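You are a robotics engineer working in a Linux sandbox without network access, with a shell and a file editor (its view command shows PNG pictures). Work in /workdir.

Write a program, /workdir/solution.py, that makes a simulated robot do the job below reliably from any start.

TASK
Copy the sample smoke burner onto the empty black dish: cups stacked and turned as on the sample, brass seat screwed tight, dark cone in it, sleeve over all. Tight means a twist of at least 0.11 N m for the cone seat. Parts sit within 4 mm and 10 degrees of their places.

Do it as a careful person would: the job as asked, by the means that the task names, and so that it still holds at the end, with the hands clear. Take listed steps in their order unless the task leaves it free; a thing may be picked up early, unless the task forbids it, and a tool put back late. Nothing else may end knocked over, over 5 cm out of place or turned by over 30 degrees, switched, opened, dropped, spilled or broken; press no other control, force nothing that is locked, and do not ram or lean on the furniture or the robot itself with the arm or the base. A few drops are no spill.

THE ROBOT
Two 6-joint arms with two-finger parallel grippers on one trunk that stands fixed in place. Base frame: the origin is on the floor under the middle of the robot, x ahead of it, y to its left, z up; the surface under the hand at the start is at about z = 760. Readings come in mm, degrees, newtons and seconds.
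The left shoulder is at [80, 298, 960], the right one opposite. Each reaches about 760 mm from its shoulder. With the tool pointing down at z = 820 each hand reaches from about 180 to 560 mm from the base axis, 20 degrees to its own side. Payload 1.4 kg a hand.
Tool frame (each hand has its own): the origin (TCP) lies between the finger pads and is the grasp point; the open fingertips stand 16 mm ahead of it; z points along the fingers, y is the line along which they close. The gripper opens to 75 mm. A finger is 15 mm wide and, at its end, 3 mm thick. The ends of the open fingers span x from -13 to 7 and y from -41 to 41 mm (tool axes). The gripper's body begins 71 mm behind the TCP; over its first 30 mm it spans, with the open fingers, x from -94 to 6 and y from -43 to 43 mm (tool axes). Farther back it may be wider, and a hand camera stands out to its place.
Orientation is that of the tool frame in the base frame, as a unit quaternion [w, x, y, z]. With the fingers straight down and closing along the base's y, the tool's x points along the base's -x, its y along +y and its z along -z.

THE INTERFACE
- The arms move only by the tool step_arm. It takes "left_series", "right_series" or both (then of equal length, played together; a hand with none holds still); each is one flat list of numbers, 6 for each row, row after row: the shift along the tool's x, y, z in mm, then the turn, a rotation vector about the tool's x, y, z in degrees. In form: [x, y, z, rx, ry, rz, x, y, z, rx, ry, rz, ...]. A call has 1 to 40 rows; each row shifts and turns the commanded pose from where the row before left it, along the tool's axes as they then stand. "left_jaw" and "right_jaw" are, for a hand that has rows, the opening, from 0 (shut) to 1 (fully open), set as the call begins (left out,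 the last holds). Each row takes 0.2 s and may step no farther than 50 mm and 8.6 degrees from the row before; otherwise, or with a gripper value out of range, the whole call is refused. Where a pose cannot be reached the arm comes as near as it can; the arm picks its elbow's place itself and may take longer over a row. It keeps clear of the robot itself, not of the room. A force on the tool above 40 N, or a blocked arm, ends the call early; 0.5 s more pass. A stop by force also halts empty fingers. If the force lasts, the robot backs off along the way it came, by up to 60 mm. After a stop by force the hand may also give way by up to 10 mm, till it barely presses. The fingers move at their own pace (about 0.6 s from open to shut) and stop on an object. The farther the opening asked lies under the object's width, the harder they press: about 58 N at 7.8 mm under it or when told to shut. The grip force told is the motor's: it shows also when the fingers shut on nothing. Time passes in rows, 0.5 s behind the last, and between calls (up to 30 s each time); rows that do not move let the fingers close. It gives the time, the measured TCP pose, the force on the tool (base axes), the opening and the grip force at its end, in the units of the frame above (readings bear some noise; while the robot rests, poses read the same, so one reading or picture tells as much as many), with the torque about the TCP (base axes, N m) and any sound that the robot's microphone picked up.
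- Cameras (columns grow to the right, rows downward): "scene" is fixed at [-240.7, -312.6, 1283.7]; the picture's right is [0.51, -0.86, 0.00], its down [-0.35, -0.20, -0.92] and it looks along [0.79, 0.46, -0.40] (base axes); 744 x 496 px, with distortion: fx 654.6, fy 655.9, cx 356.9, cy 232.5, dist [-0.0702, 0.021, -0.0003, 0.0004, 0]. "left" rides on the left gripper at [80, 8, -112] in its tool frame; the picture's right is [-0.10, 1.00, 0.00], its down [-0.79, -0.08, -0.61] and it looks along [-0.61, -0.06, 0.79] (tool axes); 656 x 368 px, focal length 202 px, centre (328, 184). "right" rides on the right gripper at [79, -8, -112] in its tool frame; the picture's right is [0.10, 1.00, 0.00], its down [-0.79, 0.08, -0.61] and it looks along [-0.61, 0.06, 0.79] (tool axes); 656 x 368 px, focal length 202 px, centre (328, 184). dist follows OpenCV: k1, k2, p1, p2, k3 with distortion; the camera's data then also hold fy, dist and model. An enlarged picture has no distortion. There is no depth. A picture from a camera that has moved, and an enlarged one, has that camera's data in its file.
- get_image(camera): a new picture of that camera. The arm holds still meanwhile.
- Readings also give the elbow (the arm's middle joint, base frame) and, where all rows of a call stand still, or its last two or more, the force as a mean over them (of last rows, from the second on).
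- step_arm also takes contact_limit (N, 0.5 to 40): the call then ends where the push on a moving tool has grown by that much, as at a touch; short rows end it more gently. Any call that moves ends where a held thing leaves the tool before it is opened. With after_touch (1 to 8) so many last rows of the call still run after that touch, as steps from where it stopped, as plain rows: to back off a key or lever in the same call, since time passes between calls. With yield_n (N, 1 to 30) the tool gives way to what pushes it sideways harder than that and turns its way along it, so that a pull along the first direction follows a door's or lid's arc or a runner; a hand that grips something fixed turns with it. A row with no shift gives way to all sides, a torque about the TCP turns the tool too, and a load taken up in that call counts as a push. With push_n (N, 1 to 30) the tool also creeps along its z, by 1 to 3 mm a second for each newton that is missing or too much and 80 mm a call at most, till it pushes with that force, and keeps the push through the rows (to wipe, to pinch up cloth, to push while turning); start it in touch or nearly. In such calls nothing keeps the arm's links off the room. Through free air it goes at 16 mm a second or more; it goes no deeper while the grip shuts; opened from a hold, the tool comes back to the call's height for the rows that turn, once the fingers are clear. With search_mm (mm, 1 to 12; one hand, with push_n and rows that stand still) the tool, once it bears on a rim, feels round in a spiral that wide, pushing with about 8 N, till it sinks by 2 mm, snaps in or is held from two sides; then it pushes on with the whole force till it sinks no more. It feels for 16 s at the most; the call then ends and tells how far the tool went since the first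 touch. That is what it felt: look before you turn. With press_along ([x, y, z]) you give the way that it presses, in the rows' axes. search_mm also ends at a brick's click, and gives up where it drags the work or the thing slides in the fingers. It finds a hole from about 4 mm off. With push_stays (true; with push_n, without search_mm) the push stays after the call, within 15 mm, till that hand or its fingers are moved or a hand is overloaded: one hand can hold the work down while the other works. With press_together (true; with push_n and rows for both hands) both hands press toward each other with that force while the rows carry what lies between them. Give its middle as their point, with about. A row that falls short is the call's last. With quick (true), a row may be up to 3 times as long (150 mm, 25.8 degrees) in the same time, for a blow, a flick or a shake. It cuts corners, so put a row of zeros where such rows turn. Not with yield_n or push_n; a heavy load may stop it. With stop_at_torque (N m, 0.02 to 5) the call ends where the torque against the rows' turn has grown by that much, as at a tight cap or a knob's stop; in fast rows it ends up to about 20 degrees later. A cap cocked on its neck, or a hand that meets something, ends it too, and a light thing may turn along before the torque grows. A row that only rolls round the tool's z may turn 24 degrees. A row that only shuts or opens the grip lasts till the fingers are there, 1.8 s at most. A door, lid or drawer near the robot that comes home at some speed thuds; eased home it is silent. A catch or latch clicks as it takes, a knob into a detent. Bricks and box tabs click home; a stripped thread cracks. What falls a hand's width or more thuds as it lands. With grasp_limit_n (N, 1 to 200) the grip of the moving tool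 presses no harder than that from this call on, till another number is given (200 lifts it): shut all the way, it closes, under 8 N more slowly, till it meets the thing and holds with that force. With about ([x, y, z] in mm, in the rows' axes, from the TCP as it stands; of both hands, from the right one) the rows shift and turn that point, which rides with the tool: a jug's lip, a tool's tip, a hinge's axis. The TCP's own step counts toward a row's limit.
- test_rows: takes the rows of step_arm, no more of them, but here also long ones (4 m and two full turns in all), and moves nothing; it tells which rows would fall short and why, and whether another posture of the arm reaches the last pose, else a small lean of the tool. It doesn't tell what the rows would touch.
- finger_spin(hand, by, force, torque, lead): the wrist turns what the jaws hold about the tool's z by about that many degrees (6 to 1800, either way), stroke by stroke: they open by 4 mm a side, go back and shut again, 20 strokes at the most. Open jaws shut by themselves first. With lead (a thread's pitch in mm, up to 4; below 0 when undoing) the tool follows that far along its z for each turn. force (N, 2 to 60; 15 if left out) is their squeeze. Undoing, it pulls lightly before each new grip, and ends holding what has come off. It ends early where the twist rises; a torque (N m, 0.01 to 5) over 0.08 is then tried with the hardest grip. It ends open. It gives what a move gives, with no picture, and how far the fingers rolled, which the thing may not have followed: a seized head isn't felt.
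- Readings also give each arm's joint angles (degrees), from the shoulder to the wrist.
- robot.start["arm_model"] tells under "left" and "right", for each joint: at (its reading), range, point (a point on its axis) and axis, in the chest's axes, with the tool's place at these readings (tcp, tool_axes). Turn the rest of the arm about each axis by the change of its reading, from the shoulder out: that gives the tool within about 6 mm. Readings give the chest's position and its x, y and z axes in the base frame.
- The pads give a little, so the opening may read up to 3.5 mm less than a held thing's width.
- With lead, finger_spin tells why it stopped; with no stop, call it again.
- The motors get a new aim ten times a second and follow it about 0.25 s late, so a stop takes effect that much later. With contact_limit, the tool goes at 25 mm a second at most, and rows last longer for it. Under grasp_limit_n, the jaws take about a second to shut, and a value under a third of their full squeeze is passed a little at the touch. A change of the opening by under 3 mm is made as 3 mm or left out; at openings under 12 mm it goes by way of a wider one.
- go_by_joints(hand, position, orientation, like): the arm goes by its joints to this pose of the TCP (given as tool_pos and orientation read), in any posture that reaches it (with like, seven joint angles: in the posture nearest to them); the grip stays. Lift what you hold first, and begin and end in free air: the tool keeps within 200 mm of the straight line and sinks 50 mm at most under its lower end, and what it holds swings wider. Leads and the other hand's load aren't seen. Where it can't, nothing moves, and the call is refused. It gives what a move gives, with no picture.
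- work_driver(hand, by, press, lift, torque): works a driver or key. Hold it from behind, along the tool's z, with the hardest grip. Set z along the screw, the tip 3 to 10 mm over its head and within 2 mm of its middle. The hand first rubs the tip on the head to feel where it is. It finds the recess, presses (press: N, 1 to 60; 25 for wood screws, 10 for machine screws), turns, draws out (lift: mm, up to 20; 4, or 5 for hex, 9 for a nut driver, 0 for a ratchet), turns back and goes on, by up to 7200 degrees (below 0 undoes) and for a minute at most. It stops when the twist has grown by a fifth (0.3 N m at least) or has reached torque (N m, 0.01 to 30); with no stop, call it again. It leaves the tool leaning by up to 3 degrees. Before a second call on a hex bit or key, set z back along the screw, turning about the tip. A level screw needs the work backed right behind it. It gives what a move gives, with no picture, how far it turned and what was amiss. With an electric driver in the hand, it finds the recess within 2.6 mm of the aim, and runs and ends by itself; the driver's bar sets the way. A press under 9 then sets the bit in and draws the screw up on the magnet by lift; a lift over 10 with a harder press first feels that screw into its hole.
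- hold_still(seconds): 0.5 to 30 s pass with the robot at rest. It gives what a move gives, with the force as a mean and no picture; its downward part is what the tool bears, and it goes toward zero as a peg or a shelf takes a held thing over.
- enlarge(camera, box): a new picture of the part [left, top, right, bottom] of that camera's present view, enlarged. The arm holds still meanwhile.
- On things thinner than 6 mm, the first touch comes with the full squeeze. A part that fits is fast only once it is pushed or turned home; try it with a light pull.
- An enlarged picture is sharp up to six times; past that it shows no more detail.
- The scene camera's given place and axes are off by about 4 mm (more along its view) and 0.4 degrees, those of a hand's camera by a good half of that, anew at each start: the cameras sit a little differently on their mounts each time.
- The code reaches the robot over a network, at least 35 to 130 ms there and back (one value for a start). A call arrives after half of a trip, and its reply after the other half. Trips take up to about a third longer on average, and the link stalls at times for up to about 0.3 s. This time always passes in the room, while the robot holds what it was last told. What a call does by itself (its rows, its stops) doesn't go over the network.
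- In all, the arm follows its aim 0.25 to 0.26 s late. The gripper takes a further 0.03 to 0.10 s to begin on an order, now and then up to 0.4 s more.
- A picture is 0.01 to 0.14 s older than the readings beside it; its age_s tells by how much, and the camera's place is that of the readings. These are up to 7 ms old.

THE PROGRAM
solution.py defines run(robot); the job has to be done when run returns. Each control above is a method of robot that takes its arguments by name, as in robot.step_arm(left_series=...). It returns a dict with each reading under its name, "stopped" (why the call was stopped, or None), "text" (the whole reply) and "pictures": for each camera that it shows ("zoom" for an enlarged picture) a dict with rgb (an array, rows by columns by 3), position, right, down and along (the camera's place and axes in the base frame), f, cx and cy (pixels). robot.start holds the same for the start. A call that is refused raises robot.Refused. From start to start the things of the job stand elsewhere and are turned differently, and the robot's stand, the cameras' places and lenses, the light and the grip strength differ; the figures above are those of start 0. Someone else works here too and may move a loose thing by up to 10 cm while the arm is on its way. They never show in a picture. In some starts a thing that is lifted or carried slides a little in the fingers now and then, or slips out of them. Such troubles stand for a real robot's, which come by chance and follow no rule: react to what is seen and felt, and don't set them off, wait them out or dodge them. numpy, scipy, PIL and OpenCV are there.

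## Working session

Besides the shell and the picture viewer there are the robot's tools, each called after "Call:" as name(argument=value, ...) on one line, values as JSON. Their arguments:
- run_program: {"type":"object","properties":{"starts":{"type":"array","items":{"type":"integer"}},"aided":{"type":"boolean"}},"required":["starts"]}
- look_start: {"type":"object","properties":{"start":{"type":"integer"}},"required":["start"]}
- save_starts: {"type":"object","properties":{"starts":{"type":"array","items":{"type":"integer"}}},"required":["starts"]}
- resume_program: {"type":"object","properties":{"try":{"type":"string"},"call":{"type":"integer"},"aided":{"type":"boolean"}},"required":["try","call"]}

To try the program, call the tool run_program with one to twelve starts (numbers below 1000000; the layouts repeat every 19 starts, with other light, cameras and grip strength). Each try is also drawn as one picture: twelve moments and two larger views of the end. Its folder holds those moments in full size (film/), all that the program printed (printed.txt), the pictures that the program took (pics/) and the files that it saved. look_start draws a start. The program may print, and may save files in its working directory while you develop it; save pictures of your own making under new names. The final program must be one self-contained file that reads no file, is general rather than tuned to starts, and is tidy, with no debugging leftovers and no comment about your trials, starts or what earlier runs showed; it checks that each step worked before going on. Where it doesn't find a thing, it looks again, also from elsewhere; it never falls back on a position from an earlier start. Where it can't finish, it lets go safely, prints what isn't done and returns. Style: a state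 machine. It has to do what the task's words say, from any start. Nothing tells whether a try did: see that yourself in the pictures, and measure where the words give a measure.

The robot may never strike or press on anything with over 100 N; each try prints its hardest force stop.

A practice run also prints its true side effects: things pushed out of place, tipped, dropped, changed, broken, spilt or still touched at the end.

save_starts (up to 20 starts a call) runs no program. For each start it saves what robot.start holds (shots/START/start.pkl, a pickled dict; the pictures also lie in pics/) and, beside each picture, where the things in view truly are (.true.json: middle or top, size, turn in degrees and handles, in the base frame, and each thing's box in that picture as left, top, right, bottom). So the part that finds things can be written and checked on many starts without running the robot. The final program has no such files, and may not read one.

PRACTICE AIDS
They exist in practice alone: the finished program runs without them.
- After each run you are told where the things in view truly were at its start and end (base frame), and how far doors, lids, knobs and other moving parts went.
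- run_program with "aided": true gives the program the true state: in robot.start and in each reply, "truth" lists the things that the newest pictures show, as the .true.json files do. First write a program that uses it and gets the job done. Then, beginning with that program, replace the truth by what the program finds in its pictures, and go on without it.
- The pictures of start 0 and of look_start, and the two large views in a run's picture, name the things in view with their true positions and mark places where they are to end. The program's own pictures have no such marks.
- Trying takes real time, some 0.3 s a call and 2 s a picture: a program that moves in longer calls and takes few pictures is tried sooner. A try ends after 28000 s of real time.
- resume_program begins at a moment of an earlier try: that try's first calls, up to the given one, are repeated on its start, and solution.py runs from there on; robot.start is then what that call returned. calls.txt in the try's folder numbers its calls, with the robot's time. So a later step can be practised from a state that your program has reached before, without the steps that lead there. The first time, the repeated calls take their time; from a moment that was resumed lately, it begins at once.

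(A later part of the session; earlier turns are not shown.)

```bash
cd /workdir && cat p2b_search.py p3_arm.py
```

```text
# ---------------------------------------------------------------------------------------------------
# Searching the table by edges and colours
# ---------------------------------------------------------------------------------------------------

# Hue, how far it may be off, and the ranges of saturation and of brightness.
COLOURS = {"gold": (43, 13, (0.33, 0.95), (0.22, 1.0)), "green cup": (108, 25, (0.25, 1.0), (0.15, 1.0)),
           "teal cup": (178, 16, (0.35, 1.0), (0.28, 1.0)), "pink cup": (337, 16, (0.12, 0.52), (0.35, 1.0)),
           "brown": (18, 13, (0.3, 0.75), (0.1, 0.55)), "black": (0, 180, (0.0, 0.3), (0.0, 0.35))}


def likeness(rgb, colour):
    """From 0 to 1: how well each of the RGB values fits a colour."""
    hue, saturation, value = cv2.cvtColor(rgb.reshape(-1, 1, 3).astype(np.float32) / 255, cv2.COLOR_RGB2HSV)[:, 0].T
    middle, width, saturations, values = COLOURS[colour]
    off = [np.maximum(np.abs(wrap(hue - middle)) - width, 0) / 7,
           (saturation - saturation.clip(*saturations)) / 0.07, (value - value.clip(*values)) / 0.07]
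    return np.exp(-np.square(off).sum(0)).reshape(rgb.shape[:-1])


def patches(name, eye):
    """Points on a thing that the eye sees, in groups of one colour."""
    def near_side(radius, *heights):
        return np.concatenate([facing(ring(radius, z, 14), eye * [9, 9, 1], 0.2)[:, 0] for z in heights])

    if name in LEAVES:
        return [(name, np.concatenate([near_side(HUB_RADIUS, 15, 20), ring(8, HUB_HEIGHT, 5)[:, 0]]))]
    if name == "seat":
        return [("gold", np.concatenate([near_side(SEAT_RADIUS, 10, 16), ring(9, SEAT_HEIGHT, 6)[:, 0]]))]
    if name == "cone":
        return [("brown", np.concatenate([ring(4, 5, 5), ring(3, 13, 4), ring(1.5, 22, 3)])[:, 0])]
    if name == "dish":
        return [("gold", line([0, 0, 40], [0, 0, 95], 10)[:, 0]), ("black", ring(45, DISH_FLOOR, 14)[:, 0])]
    rim = ring(SLEEVE_RADIUS - 1, SLEEVE_HEIGHT - SLEEVE_BAND / 2, 36)[:, 0]
    if name == "sleeve":
        return [("gold", rim), ("gold", near_side(SLEEVE_RADIUS, SLEEVE_BAND / 2))]
    return [("gold", rim + [0, 0, DISH_FLOOR]), ("black", near_side(DISH_RADIUS, 6, 11))]


def colour_match(picture, name, pose, moves=np.zeros((1, 3))):
    """How well a thing's colours fit, at its pose in the camera's frame shifted by each of the moves."""
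    shares = []
    for colour, points in patches(name, inv(pose)[:3, 3]):
        pixels = picture.project(carry(pose, points)[:, None] + moves)
        shown = picture.shows(pixels)
        shares.append((likeness(picture.sample(picture.rgb, pixels), colour) * shown).sum(0)
                      / np.maximum(shown.sum(0), 0.6 * len(points) + 1e-3))
    return shares[0] * (0.5 + 0.5 * shares[-1])


def foot_height(name):
    return TABLE + PLINTH_HEIGHT * (name == "sample")


def scan(picture, camera, name, area):
    """The spots (score, x, y) in the area (two corners) at which the picture seems to show the thing."""
    step, side = 2.0, 30
    xs, ys = (np.arange(low, high, step * side) for low, high in zip(*area))
    offsets = np.stack(np.meshgrid(*2 * [np.arange(side) * step], indexing="ij"), -1).reshape(-1, 2)
    back, middle = inv(camera), offsets.mean(0)
    moves = (offsets - middle) @ back[:3, :2].T
    scores, smaller = np.zeros((len(xs), side, len(ys), side), np.float32), {}
    for (i, x), (j, y) in itertools.product(enumerate(xs), enumerate(ys)):
        pose = back @ shift(x + middle[0], y + middle[1], foot_height(name))
        if pose[2, 3] < 80:
            continue
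        level = max(0, round(2 * np.log2(picture.focal / pose[2, 3] * step / 1.6)))
        if level not in smaller:
            smaller[level] = picture.shrunk(0.5 ** (level / 2))
        small = smaller[level]
        colours = colour_match(small, name, pose, moves)
        likely = colours > 0.25
        if likely.any():
            pieces = visible_pieces(OUTLINES[name], pose, [])
            pieces = pieces[::max(1, len(pieces) // 45)]
            strength = small.contrast(small.project(pieces[:, :1] + moves[likely]), small.trace(pieces)[1])
            colours[likely] *= (strength / (strength + 6)).mean(0)
            scores[i, :, j] = (colours * likely).reshape(side, side)
    scores = scores.reshape(len(xs) * side, -1)
    peaks = np.argwhere((scores >= cv2.dilate(scores, np.ones((15, 15)))) & (scores > 0.05))
    return sorted(((scores[i, j], xs[0] + i * step, ys[0] + j * step) for i, j in peaks), reverse=True)


def leaf_matches(picture, name, pose, turns, blockers=()):
    """How well colours and edges fit a cup's leaf, with the cup at its pose turned by each of the turns."""
    offset, radius = LEAVES[name]
    picture = picture.shrunk(pose[2, 3] / picture.focal)
    rim = carry(pose @ spin(Z, turns), ring(radius - 0.7, LEAF_HEIGHT, 30, offset).reshape(-1, 3)).reshape(-1, 2, 3)
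    pixels, normals = picture.trace(rim)
    shown = picture.shows(pixels) & ~concealed(rim[:, 0], [(pose, HUB_RADIUS + 1, 0, HUB_HEIGHT), *blockers])
    shown = shown.reshape(len(turns), -1)
    inward = pixels.reshape(*shown.shape, 2)
    inward = 0.88 * inward + 0.12 * inward.mean(1, keepdims=True)
    strength = picture.contrast(pixels[:, None], normals).reshape(shown.shape)
    colours, edges = ((fits * shown).sum(1) / np.maximum(shown.sum(1), 15)
                      for fits in (likeness(picture.sample(picture.rgb, inward), name), strength / (strength + 6)))
    return 4 * colours * edges ** 2


def peak_direction(turns, matches):
    """The middle of the highest peak of matches around the circle, and how far it stands above the rest."""
    apart = np.abs(wrap(turns - turns[matches.argmax()]))
    weights = np.maximum(matches - matches.max() / 2, 0) * (apart < 70)
    middle = np.degrees(np.angle((weights * np.exp(1j * np.radians(turns))).sum()))
    return middle, matches.max() - matches[apart >= 70].max()

# ---------------------------------------------------------------------------------------------------
# The arms
# ---------------------------------------------------------------------------------------------------

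HANDS = ("left", "right")
FULL_GAP = 75.0
PAD = 10.0  # the part of the pads that grips lies this far ahead of the TCP
STIFFNESS = np.array([80, 80, 80, 10, 10, 10])  # of the joints, in N m per radian
PICTURE_SIZE = np.array([656, 368])


class Setback(Exception):
    """A step did not work; the job looks at how things stand and goes on from there."""


def joint_errors(joints, model):
    """What the joints' readings miss: six offsets, and the sag of the three joints that bear the weight."""
    q = np.radians(joints)
    fore = np.sin(q[..., 1] + q[..., 2] - np.arctan2(FOREARM[1], FOREARM[0]))
    loads = [0.5 * (np.sin(q[..., 1]) + fore) - 0.7, fore - 0.9, -np.sin(q[..., 1:4].sum(-1)) + 0.3]
    return model[:6] + np.stack([0 * fore, *(k * load for k, load in zip(model[6:], loads)), 0 * fore, 0 * fore], -1)


def body_spheres(gap):
    """Spheres (x, y, z, radius) that cover the gripper and its camera, in the tool's frame."""
    finger = np.array([[3, 2, 12, 4], [-4, 2, 12, 4], [1, 2, 3, 6], [-10, 2, 3, 6], [-1, 4, -12, 8], [-22, 3, -11, 7],
                       [-3, 9, -30, 11], [-22, 9, -30, 11], [-41, 6, -29, 9], [-7, 16, -52, 15], [-33, 16, -52, 15],
                       [-60, 14, -52, 14], [-83, 14, -60, 12]]) + [0, gap / 2, 0, 0]
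    body = [[x, y, -84, 21] for x in (-13, -44, -75) for y in (-26, 0, 26)]
    motor = [[-44, 0, -118, 36], [-44, 0, -166, 68], [-80, 0, -110, 20]]
    camera = [[x, 0, -124, 12] for x in (5, 25, 45, 65)] + [[87, 0, -121, 26]]
    return np.concatenate([finger, finger * [1, -1, 1, 1], body, motor, camera])


def load_spheres(name):
    """Spheres that cover a carried thing, in its own frame."""
    if name == "sleeve":
        return np.array([[*piece[0], 10] for z in (8, 40, 70, 100, 130) for radius, count in ((50, 24), (30, 9), (10, 3))
                         for piece in ring(radius, z, count)])
    spheres = []
    for x, radius, z0, z1 in solids(name):
        small = min(radius, (z1 - z0) / 2)
        spheres += [[*piece[0], small + 1] for piece in ring(radius - small, (z0 + z1) / 2, 8, x)]
    return np.array(spheres)


def eased(count):
    """Shares of a way that starts and ends gently."""
    share = np.arange(1, count + 1) / count
    return share if count < 3 else 0.35 * share + 0.65 * (1 - np.cos(np.pi * share)) / 2


class Arm:
    """One arm and its camera. Poses are true ones unless they are called readings."""

    def __init__(self, robot, hand):
        self.robot, self.hand = robot, hand
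        start = robot.start
        x, y, _ = np.add(start["chest position"], start["arm_model"][hand]["point"][0])
        self.base = np.array([x, y, start["chest position"][2] + start["arm_model"][hand]["point"][1][2]])
        self.side = np.sign(y)
        self.model = np.zeros(9)
        self.load = self.held = None
        self.note(start)
        self.aim, self.opening, self.push = self.reading, self.gap, 0.0
        self.wide = Picture.of(start["pictures"][hand])
        self.told_mount = inv(self.reading) @ camera_pose(start["pictures"][hand])
        self.mount = self.told_mount

    def note(self, reply):
        w, x, y, z = reply[self.hand + "_orientation"]
        self.reading = shift(*reply[self.hand + "_tool_pos"])
        self.reading[:3, :3] = Rotation.from_quat([x, y, z, w]).as_matrix()
        self.gap = reply[self.hand + "_finger_gap"]
        self.force, self.torque = (np.array(reply[self.hand + key]) for key in ("_ft_force", "_torque"))

    def true_pose(self, reading, model=None):
        joints = inverse(self.base, reading)
        return forward(self.base, joints + joint_errors(joints, self.model if model is None else model))

    def joints_for(self, pose):
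        joints = inverse(self.base, pose)
        return joints - joint_errors(joints - self.model[:6], self.model)

    @property
    def pose(self):
        return self.true_pose(self.reading)

    @property
    def camera(self):
        return self.pose @ self.mount

    @property
    def load_pose(self):
        return self.pose @ self.held

    @property
    def load_aim(self):
        return (self.true_pose(self.aim) @ self.held)[:3, 3]

    @property
    def twist(self):
        """The torque with which the held thing resists being turned clockwise about the upright."""
        return self.torque[2] + np.cross((self.pose - self.load_pose)[:3, 3] / 1000, self.force)[2]

    @property
    def bearing_down(self):
        """About the force with which the soft joints press down, judged from how far the aim lies below the tool."""
        return (self.reading - self.aim)[2, 3] * 0.4 * (475 / norm(self.pose[:2, 3] - self.base[:2])) ** 2

    def centred(self, pose):
        """A thing's pose in the tool once the fingers have shut on its middle."""
        held = inv(self.pose) @ pose
        held[1, 3] -= (held @ shift(z=15))[1, 3]
        return held

    def take(self, name, pose):
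        self.load, self.held = name, inv(self.pose) @ pose if name == "sleeve" else self.centred(pose)

    def azimuth(self, point):
        return bearing(np.asarray(point) - self.base)

    def spheres(self, poses, gap=None, load=None):
        """Centres and radii of spheres that cover the hand, the forearm and a load (name, pose in the tool)."""
        spheres = body_spheres(self.opening if gap is None else gap)
        if load is not None:
            carried = load_spheres(load[0])
            spheres = np.concatenate([spheres, np.c_[carry(load[1], carried[:, :3]), carried[:, 3]]])
        elbow, wrist = (pose[..., None, :3, 3] for pose in links(self.base, inverse(self.base, poses))[:2])
        forearm = wrist + np.linspace(0, 1, 4)[:, None] * (elbow - wrist)
        centres = np.concatenate([carry(poses, spheres[:, :3]), forearm], -2)
        return centres.astype(np.float32), np.r_[spheres[:, 3], 4 * [50]].astype(np.float32)

    def clearance(self, poses, obstacles, gap=None, load=None):
        """How far the hand and a load stay from upright cylinders (x, y, radius, top), and the hand from the table."""
        centres, radii = self.spheres(poses, gap, load)
        least = np.where(np.arange(len(radii)) < len(body_spheres(0)), centres[..., 2] - TABLE + 5, 1e3)
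        for x, y, radius, top in np.asarray(obstacles, np.float32):
            aside = np.hypot(centres[..., 0] - x, centres[..., 1] - y) - radius
            least = np.minimum(least, np.hypot(np.maximum(aside, 0), np.maximum(centres[..., 2] - top, 0)))
        return (least - radii).min(-1)

    def distance(self, poses, other):
        """How far the arm stays from another arm's spheres."""
        centres, radii = self.spheres(poses)
        apart = norm(centres[..., None, :] - other[0].reshape(-1, 3), axis=-1)
        return (apart - radii[:, None] - np.resize(other[1], apart.shape[-1])).min((-1, -2))

    def margin(self, poses):
        return joint_margin(self.joints_for(poses))

    # Moving

    def commands(self, aims, pushes):
        """The aims, changed so that the soft joints push the pads straight down with the given forces."""
        joints = inverse(self.base, aims)
        moved = forward(self.base, joints[:, None] + 0.01 * np.eye(6)) - forward(self.base, joints)[:, None]
        levers = (moved @ [0, 0, PAD, 1])[..., 2] / np.radians(0.01) / 1000
        pushing = forward(self.base, joints - np.degrees(pushes[:, None] * levers / STIFFNESS))
        return np.where(pushes[:, None, None] > 0, pushing, aims)

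    def play(self, readings, still=0, opening=None, push=None, **options):
        """Aims at the given readings row by row. Returns why the arm stopped early, if it did."""
        aims = np.array([self.aim, *readings])
        pushes = np.linspace(self.push, self.push if push is None else push, len(aims))
        aims, pushes = (np.concatenate([part, part[[-1] * still]]) for part in (aims, pushes))
        commands = self.commands(aims, pushes)
        rows = to_step(inv(commands[:-1]) @ commands[1:]).round(4)
        if opening is not None:
            self.opening = opening
            options[self.hand + "_jaw"] = float(np.clip(opening / FULL_GAP, 0, 1))
        for first in range(0, len(rows), 40):
            part = rows[first:first + 40]
            reply = self.robot.step_arm(**{self.hand + "_series": part.ravel().tolist()}, **options)
            self.note(reply)
            if reply["stopped"] or any("out of reach" in key for key in reply):
                self.aim, self.push = self.reading, 0.0
                return reply["stopped"] or "out of reach"
            self.aim, self.push = aims[first + len(part)], pushes[first + len(part)]
        return None

    def readings_for(self, poses):
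        return forward(self.base, self.joints_for(np.asarray(poses)))

    def drive(self, readings, **options):
        stop = self.play(readings, **options)
        if stop:
            raise Setback(f"the {self.hand} arm stopped early ({stop})")

    def follow(self, poses, **options):
        """Aims at poses that lie a row apart."""
        self.drive(self.readings_for(poses), **options)

    def straight(self, goal, pace=20.0, start=None):
        """Poses on the straight way to the goal, about pace mm apart at the most."""
        start = self.true_pose(self.aim) if start is None else start
        step = to_step(inv(start) @ goal)
        rows = max(norm(step[:3]) / pace, norm(step[3:]) / min(7.0, pace))
        return between(start, goal, eased(int(1.4 * rows) + 1))

    def sweep(self, goal, pace=30.0, start=None):
        """Poses on the way to the goal along which the joints turn evenly."""
        a, b = inverse(self.base, self.true_pose(self.aim) if start is None else start), inverse(self.base, goal)
        way = forward(self.base, np.linspace(a, b, 13))
        steps = to_step(inv(way[:-1]) @ way[1:])
        rows = 12 * max(norm(steps[:, :3], axis=1).max() / pace, norm(steps[:, 3:], axis=1).max() / min(7.5, pace / 3))
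        return forward(self.base, a + eased(int(1.4 * rows) + 1)[:, None] * (b - a))

    def circle(self, centre, turn, rise=0.0, pace=7.0):
        """Poses that take the aim round an upright axis."""
        shares = eased(int(1.3 * abs(turn) / pace) + 1)
        x, y, _ = centre
        return shift(x, y, rise * shares) @ spin(Z, turn * shares) @ shift(-x, -y) @ self.true_pose(self.aim)

    def rise(self, height, pace=8.0, **options):
        self.follow(self.straight(shift(z=height) @ self.true_pose(self.aim), pace), **options)

    def press(self, force):
        """Pushes down with the force from now on."""
        self.drive([self.aim] * (int(abs(force - self.push) / 1.5) + 1), still=1, push=force)

    def nudge(self, goal, gain=1.0, pace=4.0, **options):
        """Shifts the aim by what the joints still lack of the goal."""
        lack = self.joints_for(goal) - inverse(self.base, self.reading)
        aim = forward(self.base, inverse(self.base, self.aim) + gain * lack)
        step = to_step(inv(self.aim) @ aim)
        rows = int(max(norm(step[:3]) / pace, norm(step[3:]) / 4)) + 1
        self.drive(between(self.aim, aim, eased(rows)), **options)

    def miss(self, goal):
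        return to_step(inv(goal) @ self.pose)

    def settle(self, goal, within=1.0, tries=5):
        """Corrects until the soft joints have come to the goal."""
        for _ in range(tries):
            miss = self.miss(goal)
            if norm(miss[:3]) < within and norm(miss[3:]) < 0.6 * within:
                break
            if norm((self.aim - self.reading)[:3, 3]) > 22:
                raise Setback(f"something is in the {self.hand} hand's way")
            self.nudge(goal, 0.8)

    def reach(self, goal, within, pace, **options):
        self.nudge(goal, pace=pace, **options)
        self.settle(goal, within)

    def open(self, gap):
        self.play([], still=2 + int(abs(gap - self.gap) / 25), opening=gap)

    def shut(self, force):
        self.play([], still=1, opening=0.0, grasp_limit_n=force)
        self.play([], still=2)

    # Looking

    def look(self, points=None, zoom=6.0):
        """A picture enlarged on the given points, or the whole view. It also renews the reading."""
        box = None
        if points is not None:
            pixels = self.wide.project(carry(inv(self.camera), points)).clip(0, PICTURE_SIZE)
            size = PICTURE_SIZE * max(1 / zoom, (np.ptp(pixels, axis=0) / PICTURE_SIZE).max())
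            corner = ((pixels.min(0) + pixels.max(0) - size) / 2).clip(0, PICTURE_SIZE - size)
            box = [int(round(value)) for value in (*corner, *(corner + size))]
        if box is None or box[2] - box[0] > 0.9 * PICTURE_SIZE[0]:
            shot = self.robot.get_image(camera=self.hand)["pictures"][self.hand]
        else:
            shot = self.robot.enlarge(camera=self.hand, box=box)["pictures"]["zoom"]
        self.reading = camera_pose(shot) @ inv(self.told_mount)
        return Picture.of(shot)

    def view(self, points=None, others=()):
        """As look, with this gripper and those of the other arms covered."""
        picture = self.look(points)
        for arm in (self, *others):
            for hull in gripper_hulls(arm.gap):
                corners = carry(inv(self.camera) @ arm.pose, hull)
                if arm is self or corners[:, 2].min() > 20:
                    picture.cover(corners)
        return picture

    def tiles(self):
        """Points that mark out overlapping parts of the camera's view."""
        for column, row in itertools.product((0, 0.3, 0.6), (0, 0.32)):
            pixels = (np.array([[0, 0], [0.4, 0.4]]) + [column, row]) * PICTURE_SIZE
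            yield carry(self.camera, [300 * self.wide.ray(pixel) for pixel in pixels])

    def sees(self, points):
        """Which of the points lie in the camera's view, clear of the gripper."""
        picture = Picture(self.wide.rgb, self.wide.focal, self.wide.centre)
        for hull in gripper_hulls(self.gap):
            picture.cover(carry(inv(self.mount), hull))
        return picture.shows(picture.project(carry(inv(self.camera), points)))

    def find_mount(self):
        """Measures, from the outline of the empty fingers, where the camera sits on the hand."""
        outline = finger_outline(self.gap)
        picture = self.look(carry(self.pose, outline[:, 0]), zoom=3.0)
        fit = fit_outline([picture], lambda eye: outline, [inv(self.told_mount)], [2, 2, 2, 0.15, 0.15, 0.15])
        if fit.support > 0.6:
            self.mount = inv(fit.pose)
        return fit.support > 0.6


class Calibration:
    """Finds the arms' joint errors from things that were seen standing upright on the table."""

    def __init__(self, arms):
        self.arms, self.sightings = arms, []

    def count(self, arm):
        return sum(sighting[0] == self.arms.index(arm) for sighting in self.sightings)

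    def add(self, arm, fit, landmark, foot):
        """Sightings with the same landmark are of a thing that has not moved in between."""
        spread = np.sqrt(np.diag(fit.covariance))
        self.sightings.append((self.arms.index(arm), arm.reading, fit.pose, landmark, foot,
                               0.7 + 0.7 * norm(spread[:3]), 0.2 + 1.5 * spread[3:5].max()))
        self.solve()

    def solve(self):
        hands, readings, seen, landmarks, feet, places, leans = (np.array(part) for part in zip(*self.sightings))
        same = (landmarks[:, None] == landmarks) / places ** 2
        same /= same.sum(1, keepdims=True)
        typical = [tool_pose([[350, 200 * arm.side, 830], [420, 50 * arm.side, 900]], 0, 0) for arm in self.arms]

        def misfits(models):
            things, priors = np.empty_like(seen), []
            for index, (arm, model) in enumerate(zip(self.arms, models.reshape(-1, 9))):
                mine = hands == index
                things[mine] = arm.true_pose(readings[mine], model) @ arm.mount @ seen[mine]
                priors += [model / [1.5, 2, 2.5, 3, 2, 3, 0.7, 0.7, 0.7],
                           (arm.true_pose(typical[index], model) - typical[index])[:, :3, 3].ravel() / 9]
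            spots = things[:, :2, 3]
            return np.concatenate([(things[:, :2, 2] / np.radians(leans)[:, None]).ravel(),
                                   ((spots - same @ spots) / places[:, None]).ravel(),
                                   (things[:, 2, 3] - feet) / places, *priors])

        models = least_squares(misfits, np.concatenate([arm.model for arm in self.arms]), loss="soft_l1",
                               f_scale=1.5, max_nfev=12).x
        for arm, model in zip(self.arms, models.reshape(-1, 9)):
            arm.model = model
```

```bash
cd /workdir && cat p4_bench.py p5_plan.py
```

```text
# ---------------------------------------------------------------------------------------------------
# The bench: where the things are, how to see them, and how to get about between them
# ---------------------------------------------------------------------------------------------------

BULKY = ("dish", "sample", "sleeve")
THINGS = (*BULKY, *LEAVES, "seat", "cone")
SEARCH_AREA = ((170, -470), (650, 430))
ROBOT_BODY = [(175 - 1e5, 0, 1e5, 862), (0, 0, 35, 1500), (60, 300, 55, 1000), (60, -300, 55, 1000)]
BACK_ROW, BACK_ROW_TOP = 78.0, 835.0  # whatever stands this far behind the dish's middle is kept clear of
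LOOKOUTS = [(280, 90, -10, 10), (330, 50, 30, 18), (310, 240, -45, 12), (280, 290, 5, 2)]  # x, y, yaw, tilt
LOOKOUT_HEIGHT = 990.0
DETAIL = {"seat": 3.0, "cone": 4.0}  # pixels per mm; finer pictures show only the knurl and the grain
ALL_ROUND = np.arange(0.0, 360.0, 5.0)


def hull_points(name, pose, margin):
    rings = [ring(radius + margin, z, 12, x) for x, radius, z0, z1 in solids(name) for z in (z0, z1 + margin)]
    return carry(pose, np.concatenate(rings)[:, 0])


def cylinders(name, pose, margin):
    return [(pose @ shift(x), radius + margin, z0, z1) for x, radius, z0, z1 in solids(name)]


@dataclass
class Sighting:
    """A thing's pose in a hand's camera; its place gets better as the arm's errors become known."""
    arm: Arm
    reading: np.ndarray
    pose: np.ndarray

    def place(self):
        return self.arm.true_pose(self.reading) @ self.arm.mount @ self.pose


class Bench:
    def __init__(self, robot):
        self.robot = robot
        self.arms = [Arm(robot, hand) for hand in HANDS]
        self.calibration = Calibration(self.arms)
        self.standing = {}  # sightings of the things that stand on the table
        self.built = {}     # poses, in the dish's frame, of the parts that are on it
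        self.lost = {}      # where things that are missing were last
        self.shifts = Counter()
        self.back_row = []
        self.home = None    # the dish's pose when its heading was read, unless it has been moved since

    def other(self, arm):
        return self.arms[1 - self.arms.index(arm)]

    def place(self, name):
        if name in self.built:
            return self.place("dish") @ self.built[name]
        return upright(self.standing[name].place())

    def places(self):
        return {name: self.place(name) for name in (*self.standing, *(self.built if "dish" in self.standing else ()))}

    def missing(self):
        known = {*self.standing, *self.built, *(arm.load for arm in self.arms)}
        return [name for name in THINGS if name not in known]

    def lose(self, name, pose):
        self.standing.pop(name, None)
        self.built.pop(name, None)
        self.lost[name] = pose
        self.note_moved(name)

    def note_moved(self, name):
        self.shifts[name] += 1
        if name == "dish":
            self.home = None

    def obstacles(self, but=()):
        things = [(*pose[:2, 3], radius, pose[2, 3] + top) for name, place in self.places().items() if name not in but
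                  for pose, radius, _, top in cylinders(name, place, 0)]
        if "sample" in self.standing:
            plinth = np.concatenate([np.c_[CORNERS * (PLINTH_HALF - inset), 4 * [0]] for inset in (10, 30)])
            things += [(x, y, radius, z) for (x, y, z), radius in zip(carry(self.place("sample"), plinth), 4 * [13] + 4 * [31])]
        unseen = [(*pose[:2, 3], 160, TABLE + 175) for name, pose in self.lost.items()
                  if name in BULKY and name in self.missing()]
        return things + unseen + self.back_row + ROBOT_BODY

    # Seeing

    def blockers(self, arm, name):
        """What may hide the thing from the hand's camera, in that camera's frame."""
        back, blockers = inv(arm.camera), []
        for other, place in self.places().items():
            if other == "dish" and name in LEAVES:
                blockers.append((back @ place, 6.0, 0, POST_TOP))
            elif other not in (name, *BULKY):
                blockers += cylinders(other, back @ place, 0.5)
        if arm.load not in (None, name, "sleeve"):
            blockers += cylinders(arm.load, inv(arm.mount) @ arm.held, 1.5)
        return blockers

    def measure(self, arm, name, guess, spread, turns=(0,), rolls=(0,), post=False):
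        """Fits the thing's outline near the guess. Returns the fit and its picture, or twice None."""
        if arm.sees(hull_points(name, guess, 0)).mean() < 0.3:
            return None, None
        pictures = [arm.view(hull_points(name, guess, 2.5 * spread[0]), [self.other(arm)] * (name == "sleeve"))]
        if post:
            pictures.append(arm.view(carry(guess, [[0, 0, POST_TOP - 50], [0, 0, POST_TOP + 30]])))
        seen = inv(arm.camera) @ guess
        if name in DETAIL:
            pictures = [pictures[0].shrunk(DETAIL[name] * seen[2, 3] / pictures[0].focal)]
        guesses = [spin(Z, roll) @ seen @ spin(Z, turn) for roll in rolls for turn in turns]
        fit = fit_outline(pictures, OUTLINES[name], guesses, spread, self.blockers(arm, name))
        if fit.support < 0.58 or (name not in BULKY and colour_match(pictures[0], name, fit.pose)[0] < 0.25):
            return None, None
        return fit, pictures[0]

    def sight(self, arm, name, guess=None, slack=4.0, post=False):
        """Looks for a thing standing on the table, at a guessed place or else where it last was."""
        fresh, count = guess is not None, self.calibration.count(arm)
        before = self.place(name) if name in self.standing else self.lost.get(name, guess)
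        guess = shift(*(guess if fresh else before)[:2, 3], foot_height(name)) @ spin(Z, heading(before))
        doubt = 4.0 if count == 0 else 1.8 if count < 4 else 0.8
        slack, square = max(slack, 3.5 * doubt), (post and self.home is None) or (fresh and name in LEAVES)
        spread = [slack, slack, (1.5 if name in DETAIL else 4) * doubt, doubt, doubt, 15 if square else 2]
        fit, picture = self.measure(arm, name, guess, spread, (0, 30, -30) if square else (0,),
                                    (0,) if count else (0, -4, 4), post)
        if fit is None:
            return False
        found = arm.camera @ fit.pose
        if abs(found[2, 3] - guess[2, 3]) > 9 * doubt or lean(found) > 4 + 2 * doubt:
            return False
        turn = wrap(heading(guess) - heading(found))
        if name in LEAVES:
            direction, lead = peak_direction(ALL_ROUND, leaf_matches(picture, name, fit.pose, ALL_ROUND))
            if lead > 0.3 and abs(wrap(direction, 90)) < 25:
                turn = direction
            elif fresh:
                return False
        fit.pose = fit.pose @ spin(Z, 90 * round(turn / 90))
        if doubt < 1 and norm((found - before)[:2, 3]) > 10:
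            self.note_moved(name)
        self.standing[name] = Sighting(arm, arm.reading, fit.pose)
        if fit.support > 0.7 and name not in ("sample", *DETAIL):
            self.calibration.add(arm, fit, f"{name} {self.shifts[name]}", TABLE)
        return True

    def put(self, arm, name, pose):
        """Notes that a thing has been moved to the pose."""
        self.standing[name] = Sighting(arm, arm.reading, inv(arm.camera) @ pose)
        self.shifts[name] += 1

    def confirm(self, arm, name, slack=4.0, post=False):
        """Sights a thing anew. If it is no longer there, it has to be searched for."""
        if not (self.sight(arm, name, slack=slack, post=post) or self.sight(arm, name, slack=12.0, post=post)):
            self.lose(name, self.place(name))
            raise Setback(f"the {name} is not where it was")

    def locate_seat(self, arm):
        """Takes the place of the dish, and the seat's height, from the sight of the seat on the post."""
        spread = [4, 4, 1.5, 0.8, 0.8, 0.1]
        fit, _ = self.measure(arm, "seat", self.place("seat"), spread)
        if fit is None:
            self.confirm(arm, "dish", 8.0)
            fit, _ = self.measure(arm, "seat", self.place("seat"), spread)
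        if fit is None:
            raise Setback("the seat is not seen on the post")
        found, dish = arm.camera @ fit.pose, self.place("dish")
        dish[:2, 3] = found[:2, 3]
        self.put(arm, "dish", dish)
        self.built["seat"] = shift(z=found[2, 3] - dish[2, 3])

    def read_leaves(self, arm):
        """Takes the dish's heading from the leaves of the cups on it. Tells whether they were clear to see."""
        dish, cups = self.place("dish"), [name for name in self.built if name in LEAVES]
        picture = arm.view(carry(dish, np.concatenate([ring(52, z, 12)[:, 0] for z in (BOSS_TOP, STACK_TOP)])))
        seen = inv(arm.camera) @ dish
        column = [(seen, HUB_RADIUS + 1, 0, BOSS_TOP + len(cups) * HUB_HEIGHT)]
        matches = [leaf_matches(picture, name, seen @ self.built[name], ALL_ROUND, column) for name in cups]
        turn, lead = peak_direction(ALL_ROUND, np.mean(matches, 0))
        if lead > 0.25:
            self.standing["dish"].pose = self.standing["dish"].pose @ spin(Z, turn)
        return lead > 0.25

    def inspect(self, arm, name):
        """How far a part on the dish is off its place (as a pose), or None if it is not seen."""
        fit, _ = self.measure(arm, name, self.place(name), [3, 3, 3, 3, 3, 3])
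        return None if fit is None else inv(self.place(name)) @ arm.camera @ fit.pose

    def candidates(self, picture, camera, name):
        """Poses at which a picture may show the thing, without those that other things take up or hide."""
        places, poses = self.places(), []
        for score, x, y in scan(picture, camera, name, SEARCH_AREA):
            pose = shift(x, y, foot_height(name))
            room = solids(name)[0][1]
            taken = any(norm(place[:2, 3] - [x, y]) < 0.8 * (room + solids(other)[0][1])
                        for other, place in places.items() if other != name)
            behind = "sample" in places and name != "sample" and concealed(
                carry(inv(camera) @ pose, [[0, 0, 15]]), [(inv(camera) @ places["sample"], 45, 0, 140)])[0]
            if score > 0.1 and not taken and not behind:
                poses.append(pose)
        return poses

    def search(self, arm, names, points=None):
        """Searches the hand's present view, or the part of it around the points."""
        picture, reading = arm.view(points), arm.reading
        for name in names:
            for pose in self.candidates(picture, arm.true_pose(reading) @ arm.mount, name)[:2]:
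                if self.sight(arm, name, pose):
                    break

    def check_load(self, arm):
        """Measures how the held thing sits in the fingers."""
        fit, _ = self.measure(arm, arm.load, arm.pose @ arm.held, [3, 3, 3, 4, 4, 4])
        if fit is None:
            fit, _ = self.measure(arm, arm.load, arm.pose @ arm.held, [7, 7, 7, 12, 12, 8])
        if fit is not None:
            arm.held = arm.mount @ fit.pose
        return fit is not None

    # Getting about

    def route(self, arm, goal):
        """A way up, across and down to the goal that is as low as the things on the table allow."""
        start, obstacles = arm.true_pose(arm.aim), self.obstacles((arm.load,))
        load = (arm.load, arm.held) if arm.load else None
        other = self.other(arm)
        other = other.spheres(other.pose, load=(other.load, other.held) if other.load else None)

        def raised(pose):
            poses = [shift(z=height) @ pose for height in (0, 25, 55, 90, 130, 170, 210)]
            return poses[:1] + list(itertools.takewhile(lambda higher: arm.margin(higher) > 2, poses[1:]))

        def room(way):
            return min(arm.clearance(way, obstacles, load=load).min(), arm.distance(way[::2], other).min() - 15)

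        middle = np.radians(arm.azimuth((start + goal)[:3, 3] / 2))
        vias = [tool_pose([*arm.base[:2] + out * np.array([np.cos(middle), np.sin(middle)]), 1000],
                          np.degrees(middle), 12) for out in (330, 250)]
        ends = sorted(itertools.product(raised(start), raised(goal)), key=lambda pair: pair[0][2, 3] + pair[1][2, 3])
        best = (-np.inf, None)
        for via, (a, b) in itertools.product([[], vias[:1], vias[1:]], ends):
            across = np.concatenate([arm.sweep(to, start=at) for at, to in zip([a, *via], [*via, b])])
            if arm.margin(across).min() < min(1, arm.margin(start)):
                continue
            clear = room(across)
            if clear > best[0]:
                best = (clear, np.concatenate([arm.straight(a, start=start), across, arm.straight(goal, start=b)]))
            if clear > 18:
                break
        if best[0] < 4:
            raise Setback(f"the {arm.hand} arm has no clear way")
        return best[1]

    def travel(self, arm, goal, **options):
        step = to_step(inv(arm.true_pose(arm.aim)) @ goal)
        if norm(step[:3]) > 12 or norm(step[3:]) > 4:
            arm.follow(self.route(arm, goal), still=1, **options)
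        elif options:
            arm.drive([], still=3, **options)

    def park(self, arm):
        self.travel(arm, tool_pose([270, 380 * arm.side, 1000], 10 * arm.side, 10))

    def lookouts(self, arm):
        """Goes to one place after another from which the hand's camera overlooks the table."""
        self.park(self.other(arm))
        for x, y, yaw, tilt in LOOKOUTS:
            pose = tool_pose([x, y * arm.side, LOOKOUT_HEIGHT], yaw * arm.side, tilt)
            if arm.margin(pose) > 1:
                self.travel(arm, pose)
                yield pose

    def viewpoint(self, arm, point, distance, turn=0.0, tilt=15.0, avoid=None):
        """A pose from which the camera sees the point clear of the fingers, as near as may be to the one asked."""
        turns, tilts, far = (a.ravel() for a in np.meshgrid(np.arange(-75, 76, 15), [0, 10, 20, 30, 40], [1, 1.2, 1.45]))
        poses = tool_pose(np.zeros(3), arm.azimuth(point) + turns, tilts)
        ahead = distance * far[:, None] * np.array([0, -0.24, 0.97])
        poses[:, :3, 3] = point - carry(poses @ arm.mount, ahead[:, None])[:, 0]
        room = arm.clearance(poses, self.obstacles((arm.load,)), load=(arm.load, arm.held) if arm.load else None)
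        if avoid is not None:
            room = np.minimum(room, arm.distance(poses, avoid) - 20)
        cost = np.abs(turns - turn) + 1.5 * np.abs(tilts - tilt) + 100 * far
        cost[(arm.margin(poses) < 4) | (room < 25) | (poses[:, 1, 3] * arm.side < -200)] = np.inf
        return poses[cost.argmin()] if np.isfinite(cost.min()) else None

    def nearest_arm(self, point):
        return min(self.arms, key=lambda arm: norm((arm.base - point)[:2]))

    def closest_arm(self, point):
        return min(self.arms, key=lambda arm: norm(arm.pose[:3, 3] - point))

    def go_look(self, point, distance, turn=0.0, tilt=15.0):
        """Brings a hand's camera to a view of the point, and returns that arm."""
        near = self.nearest_arm(point)
        for arm in (near, self.other(near)):
            pose = self.viewpoint(arm, point, distance, turn, tilt)
            if pose is not None:
                self.park(self.other(arm))
                self.travel(arm, pose)
                return arm
        raise Setback("no hand can get a view of the place")

    def scene_hints(self, names):
        """Points at which the fixed camera seems to show the things."""
        shot = self.robot.get_image(camera="scene")["pictures"]["scene"]
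        picture, camera = Picture.of(shot), camera_pose(shot)
        return [(name, pose[:3, 3]) for name in names for pose in self.candidates(picture, camera, name)[:2]]


# ---------------------------------------------------------------------------------------------------
# Choosing grips
# ---------------------------------------------------------------------------------------------------

YAWS = np.arange(0.0, 360.0, 10.0)


@dataclass(frozen=True)
class Handling:
    width: float     # between the pads
    opening: float
    force: float
    height: float    # of the pads above the thing's foot
    hover: float     # how far above the grip the fingers are still clear of the thing
    entry: float     # how far above the table its foot passes on the way to its place
    tilts: tuple = (0, 12, 20, 28, 36, 43)


HANDLING = {"seat": Handling(28.5, 44, 30, 13, 14, POST_TOP + 5),
            "cone": Handling(11, 30, 8, 17, 22, STACK_TOP + SEAT_HEIGHT + 5),
            "sleeve": Handling(2, 26, 58, SLEEVE_HEIGHT - 22, 38, STACK_TOP + SEAT_FLOOR + CONE_HEIGHT + 12,
                               (20, 28, 36, 44, 52)),
            **{name: Handling(21.5, 36, 25, 20.5, 14, POST_TOP + 5) for name in LEAVES}}


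def grip(height, yaw, tilt):
    """The tool's pose, in a thing's frame, with the pads on the thing's axis."""
    return spin(Z, yaw) @ shift(z=height) @ tool_pose(np.zeros(3), 0, tilt) @ shift(z=-PAD)


def grips(name):
    """The ways to hold a thing (kinds by yaws), and how much each is liked."""
    handling = HANDLING[name]
    tilts = np.array(handling.tilts, float)[:, None]
    if name == "sleeve":
        pinches = [spin(Z, YAWS) @ shift(9, side * (SLEEVE_RADIUS - SLEEVE_WALL)) @ grip(handling.height, 0, tilts)
                   for side in (1, -1)]
        return np.concatenate(pinches), np.tile(-0.4 * (tilts - 20), (2, len(YAWS)))
    beside_leaf = (np.abs(wrap(YAWS, 180)) < 25) * (name in LEAVES)
    return grip(handling.height - 3.5 * beside_leaf, YAWS, tilts), 3.0 * beside_leaf - 0.3 * np.abs(tilts - 20)


def worth(value, least, enough):
    return np.minimum(value, enough) - (100 + 5 * (least - value)) * (value < least)


def through_stroke(merits, turn):
    """For each yaw, the least merit on a clockwise stroke that starts there."""
    return np.min([np.roll(merits, steps, -1) for steps in range(int(turn / YAWS[1]) + 1)], 0)


class Planner:
    """Rates tool poses by the room that they leave the joints and the hand; below 0 they cannot be used."""

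    def __init__(self, bench):
        self.bench = bench

    def merits(self, arm, name, poses, rise, but, load=None):
        way = np.array([shift(z=share * rise) @ poses for share in (0, 0.5, 1)])
        joints = arm.joints_for(way)
        room = arm.clearance(way, self.bench.obstacles((name, *but)), HANDLING[name].opening + 6, load).min(0)
        spots = poses[..., :2, 3]
        return (worth(joint_margin(joints).min(0), 3, 15) + worth(room, 4, 18) + 25 - 100 * (spots[..., 1] * arm.side < -240)
                - 0.03 * np.abs(joints[0, ..., 5]) - 0.01 * norm(spots - arm.base[:2], axis=-1))

    def taking(self, arm, name, place):
        poses, liking = grips(name)
        rise = HANDLING[name].entry if name == "sleeve" else HANDLING[name].hover + 30
        return self.merits(arm, name, place @ poses, rise, ()) + liking

    def putting(self, arm, name, poses, target):
        rise = HANDLING[name].entry + 12 - target[2, 3]
        merits = self.merits(arm, name, self.bench.place("dish") @ target @ poses, rise, ("dish", *self.bench.built))
        return through_stroke(merits, 60) if name == "seat" else merits

    def direct(self, name, places, target):
        """For each place, the best (merit, arm, grip) with which one hand takes the thing from there to the target."""
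        poses, best = grips(name)[0], [(-np.inf, None, None)] * len(places)
        for arm in self.bench.arms:
            putting = self.putting(arm, name, poses, target)
            putting = putting if name in LEAVES else putting.max(-1, keepdims=True)
            for index, place in enumerate(places):
                taking = self.taking(arm, name, place)
                merits = 0.8 * np.minimum(taking, putting) + 0.2 * np.maximum(taking, putting)
                if merits.max() > best[index][0]:
                    best[index] = (merits.max(), arm, poses.reshape(-1, 4, 4)[merits.argmax()])
        return best

    def choose_grip(self, name, target):
        """A grip that reaches the target if there is one, else one with which the thing can be set down elsewhere."""
        place = self.bench.place(name)
        merit, arm, pose = self.direct(name, [place], target)[0]
        if merit < 0:
            merits = np.array([self.taking(arm, name, place) for arm in self.bench.arms])
            hand, *index = np.unravel_index(merits.argmax(), merits.shape)
            merit, arm, pose = merits.max(), self.bench.arms[hand], grips(name)[0][tuple(index)]
        if merit < 0:
            raise Setback(f"no hand can get at the {name}")
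        return arm, pose

    def choose_turn(self, arm, target):
        """The target, turned to suit the hand if the held thing is round, or None if the hand cannot get there."""
        turns = spin(Z, [0.0] if arm.load in LEAVES else YAWS)
        merits = self.putting(arm, arm.load, turns @ inv(arm.held), target)
        return target @ turns[merits.argmax()] if merits.max() > 0 else None

    def choose_spot(self, arm, target):
        """A free place on the table for the held thing, from which it can best be taken to the target."""
        name, (x, y) = arm.load, self.bench.place("dish")[:2, 3]
        nearest = -100 if name == "sleeve" else -130
        spots = [(x + dx, y + dy) for dx in range(nearest, -20, 35) for dy in range(-210, 211, 35)]
        spots += [tuple(self.bench.lost[name][:2, 3])] * (name in self.bench.lost)
        places = shift(*np.transpose(spots), TABLE)[:, None] @ spin(Z, YAWS[::2])
        merits = self.merits(arm, name, places @ inv(arm.held), 40, (), (name, arm.held))
        usable = np.argwhere(merits > 0)
        if name not in LEAVES:
            usable = [(spot, turn) for spot, turn in usable if turn == merits[spot].argmax()]
        usable = sorted(map(tuple, usable), key=lambda index: -merits[index])[:120]
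        if not usable:
            raise Setback(f"there is no free place for the {name}")
        onward = self.direct(name, [places[index] for index in usable], target)
        return places[max(zip(usable, onward), key=lambda pair: merits[pair[0]] + pair[1][0])[0]]

    def room_to_turn(self, arm):
        """How far the hand can turn the held seat clockwise from where it is."""
        turns = np.arange(0.0, 151.0, 10.0)
        seat = upright(arm.load_pose)
        usable = self.merits(arm, "seat", seat @ spin(Z, -turns) @ inv(seat) @ arm.pose, 10, ("dish", *self.bench.built)) > 0
        return max(40.0, turns[np.cumprod(usable).sum() - 1] * usable[0])

    def choose_stroke(self):
        """The arm, tilt, starting yaw and turn of the best stroke for screwing the seat."""
        seat, poses = shift(*self.bench.place("seat")[:3, 3]), grips("seat")
        options = []
        for arm in self.bench.arms:
            merits = self.merits(arm, "seat", seat @ poses[0], 20, ("dish", *self.bench.built)) + poses[1]
            for turn in (40, 60, 80, 100, 120):
                least = through_stroke(merits, turn)
                kind, yaw = np.unravel_index(least.argmax(), least.shape)
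                options.append((least.max() + 0.25 * turn, arm, HANDLING["seat"].tilts[kind], YAWS[yaw], turn))
        merit, *stroke = max(options, key=lambda option: option[0])
        if merit < 30:
            raise Setback("no hand has room to turn the seat")
        return stroke
```

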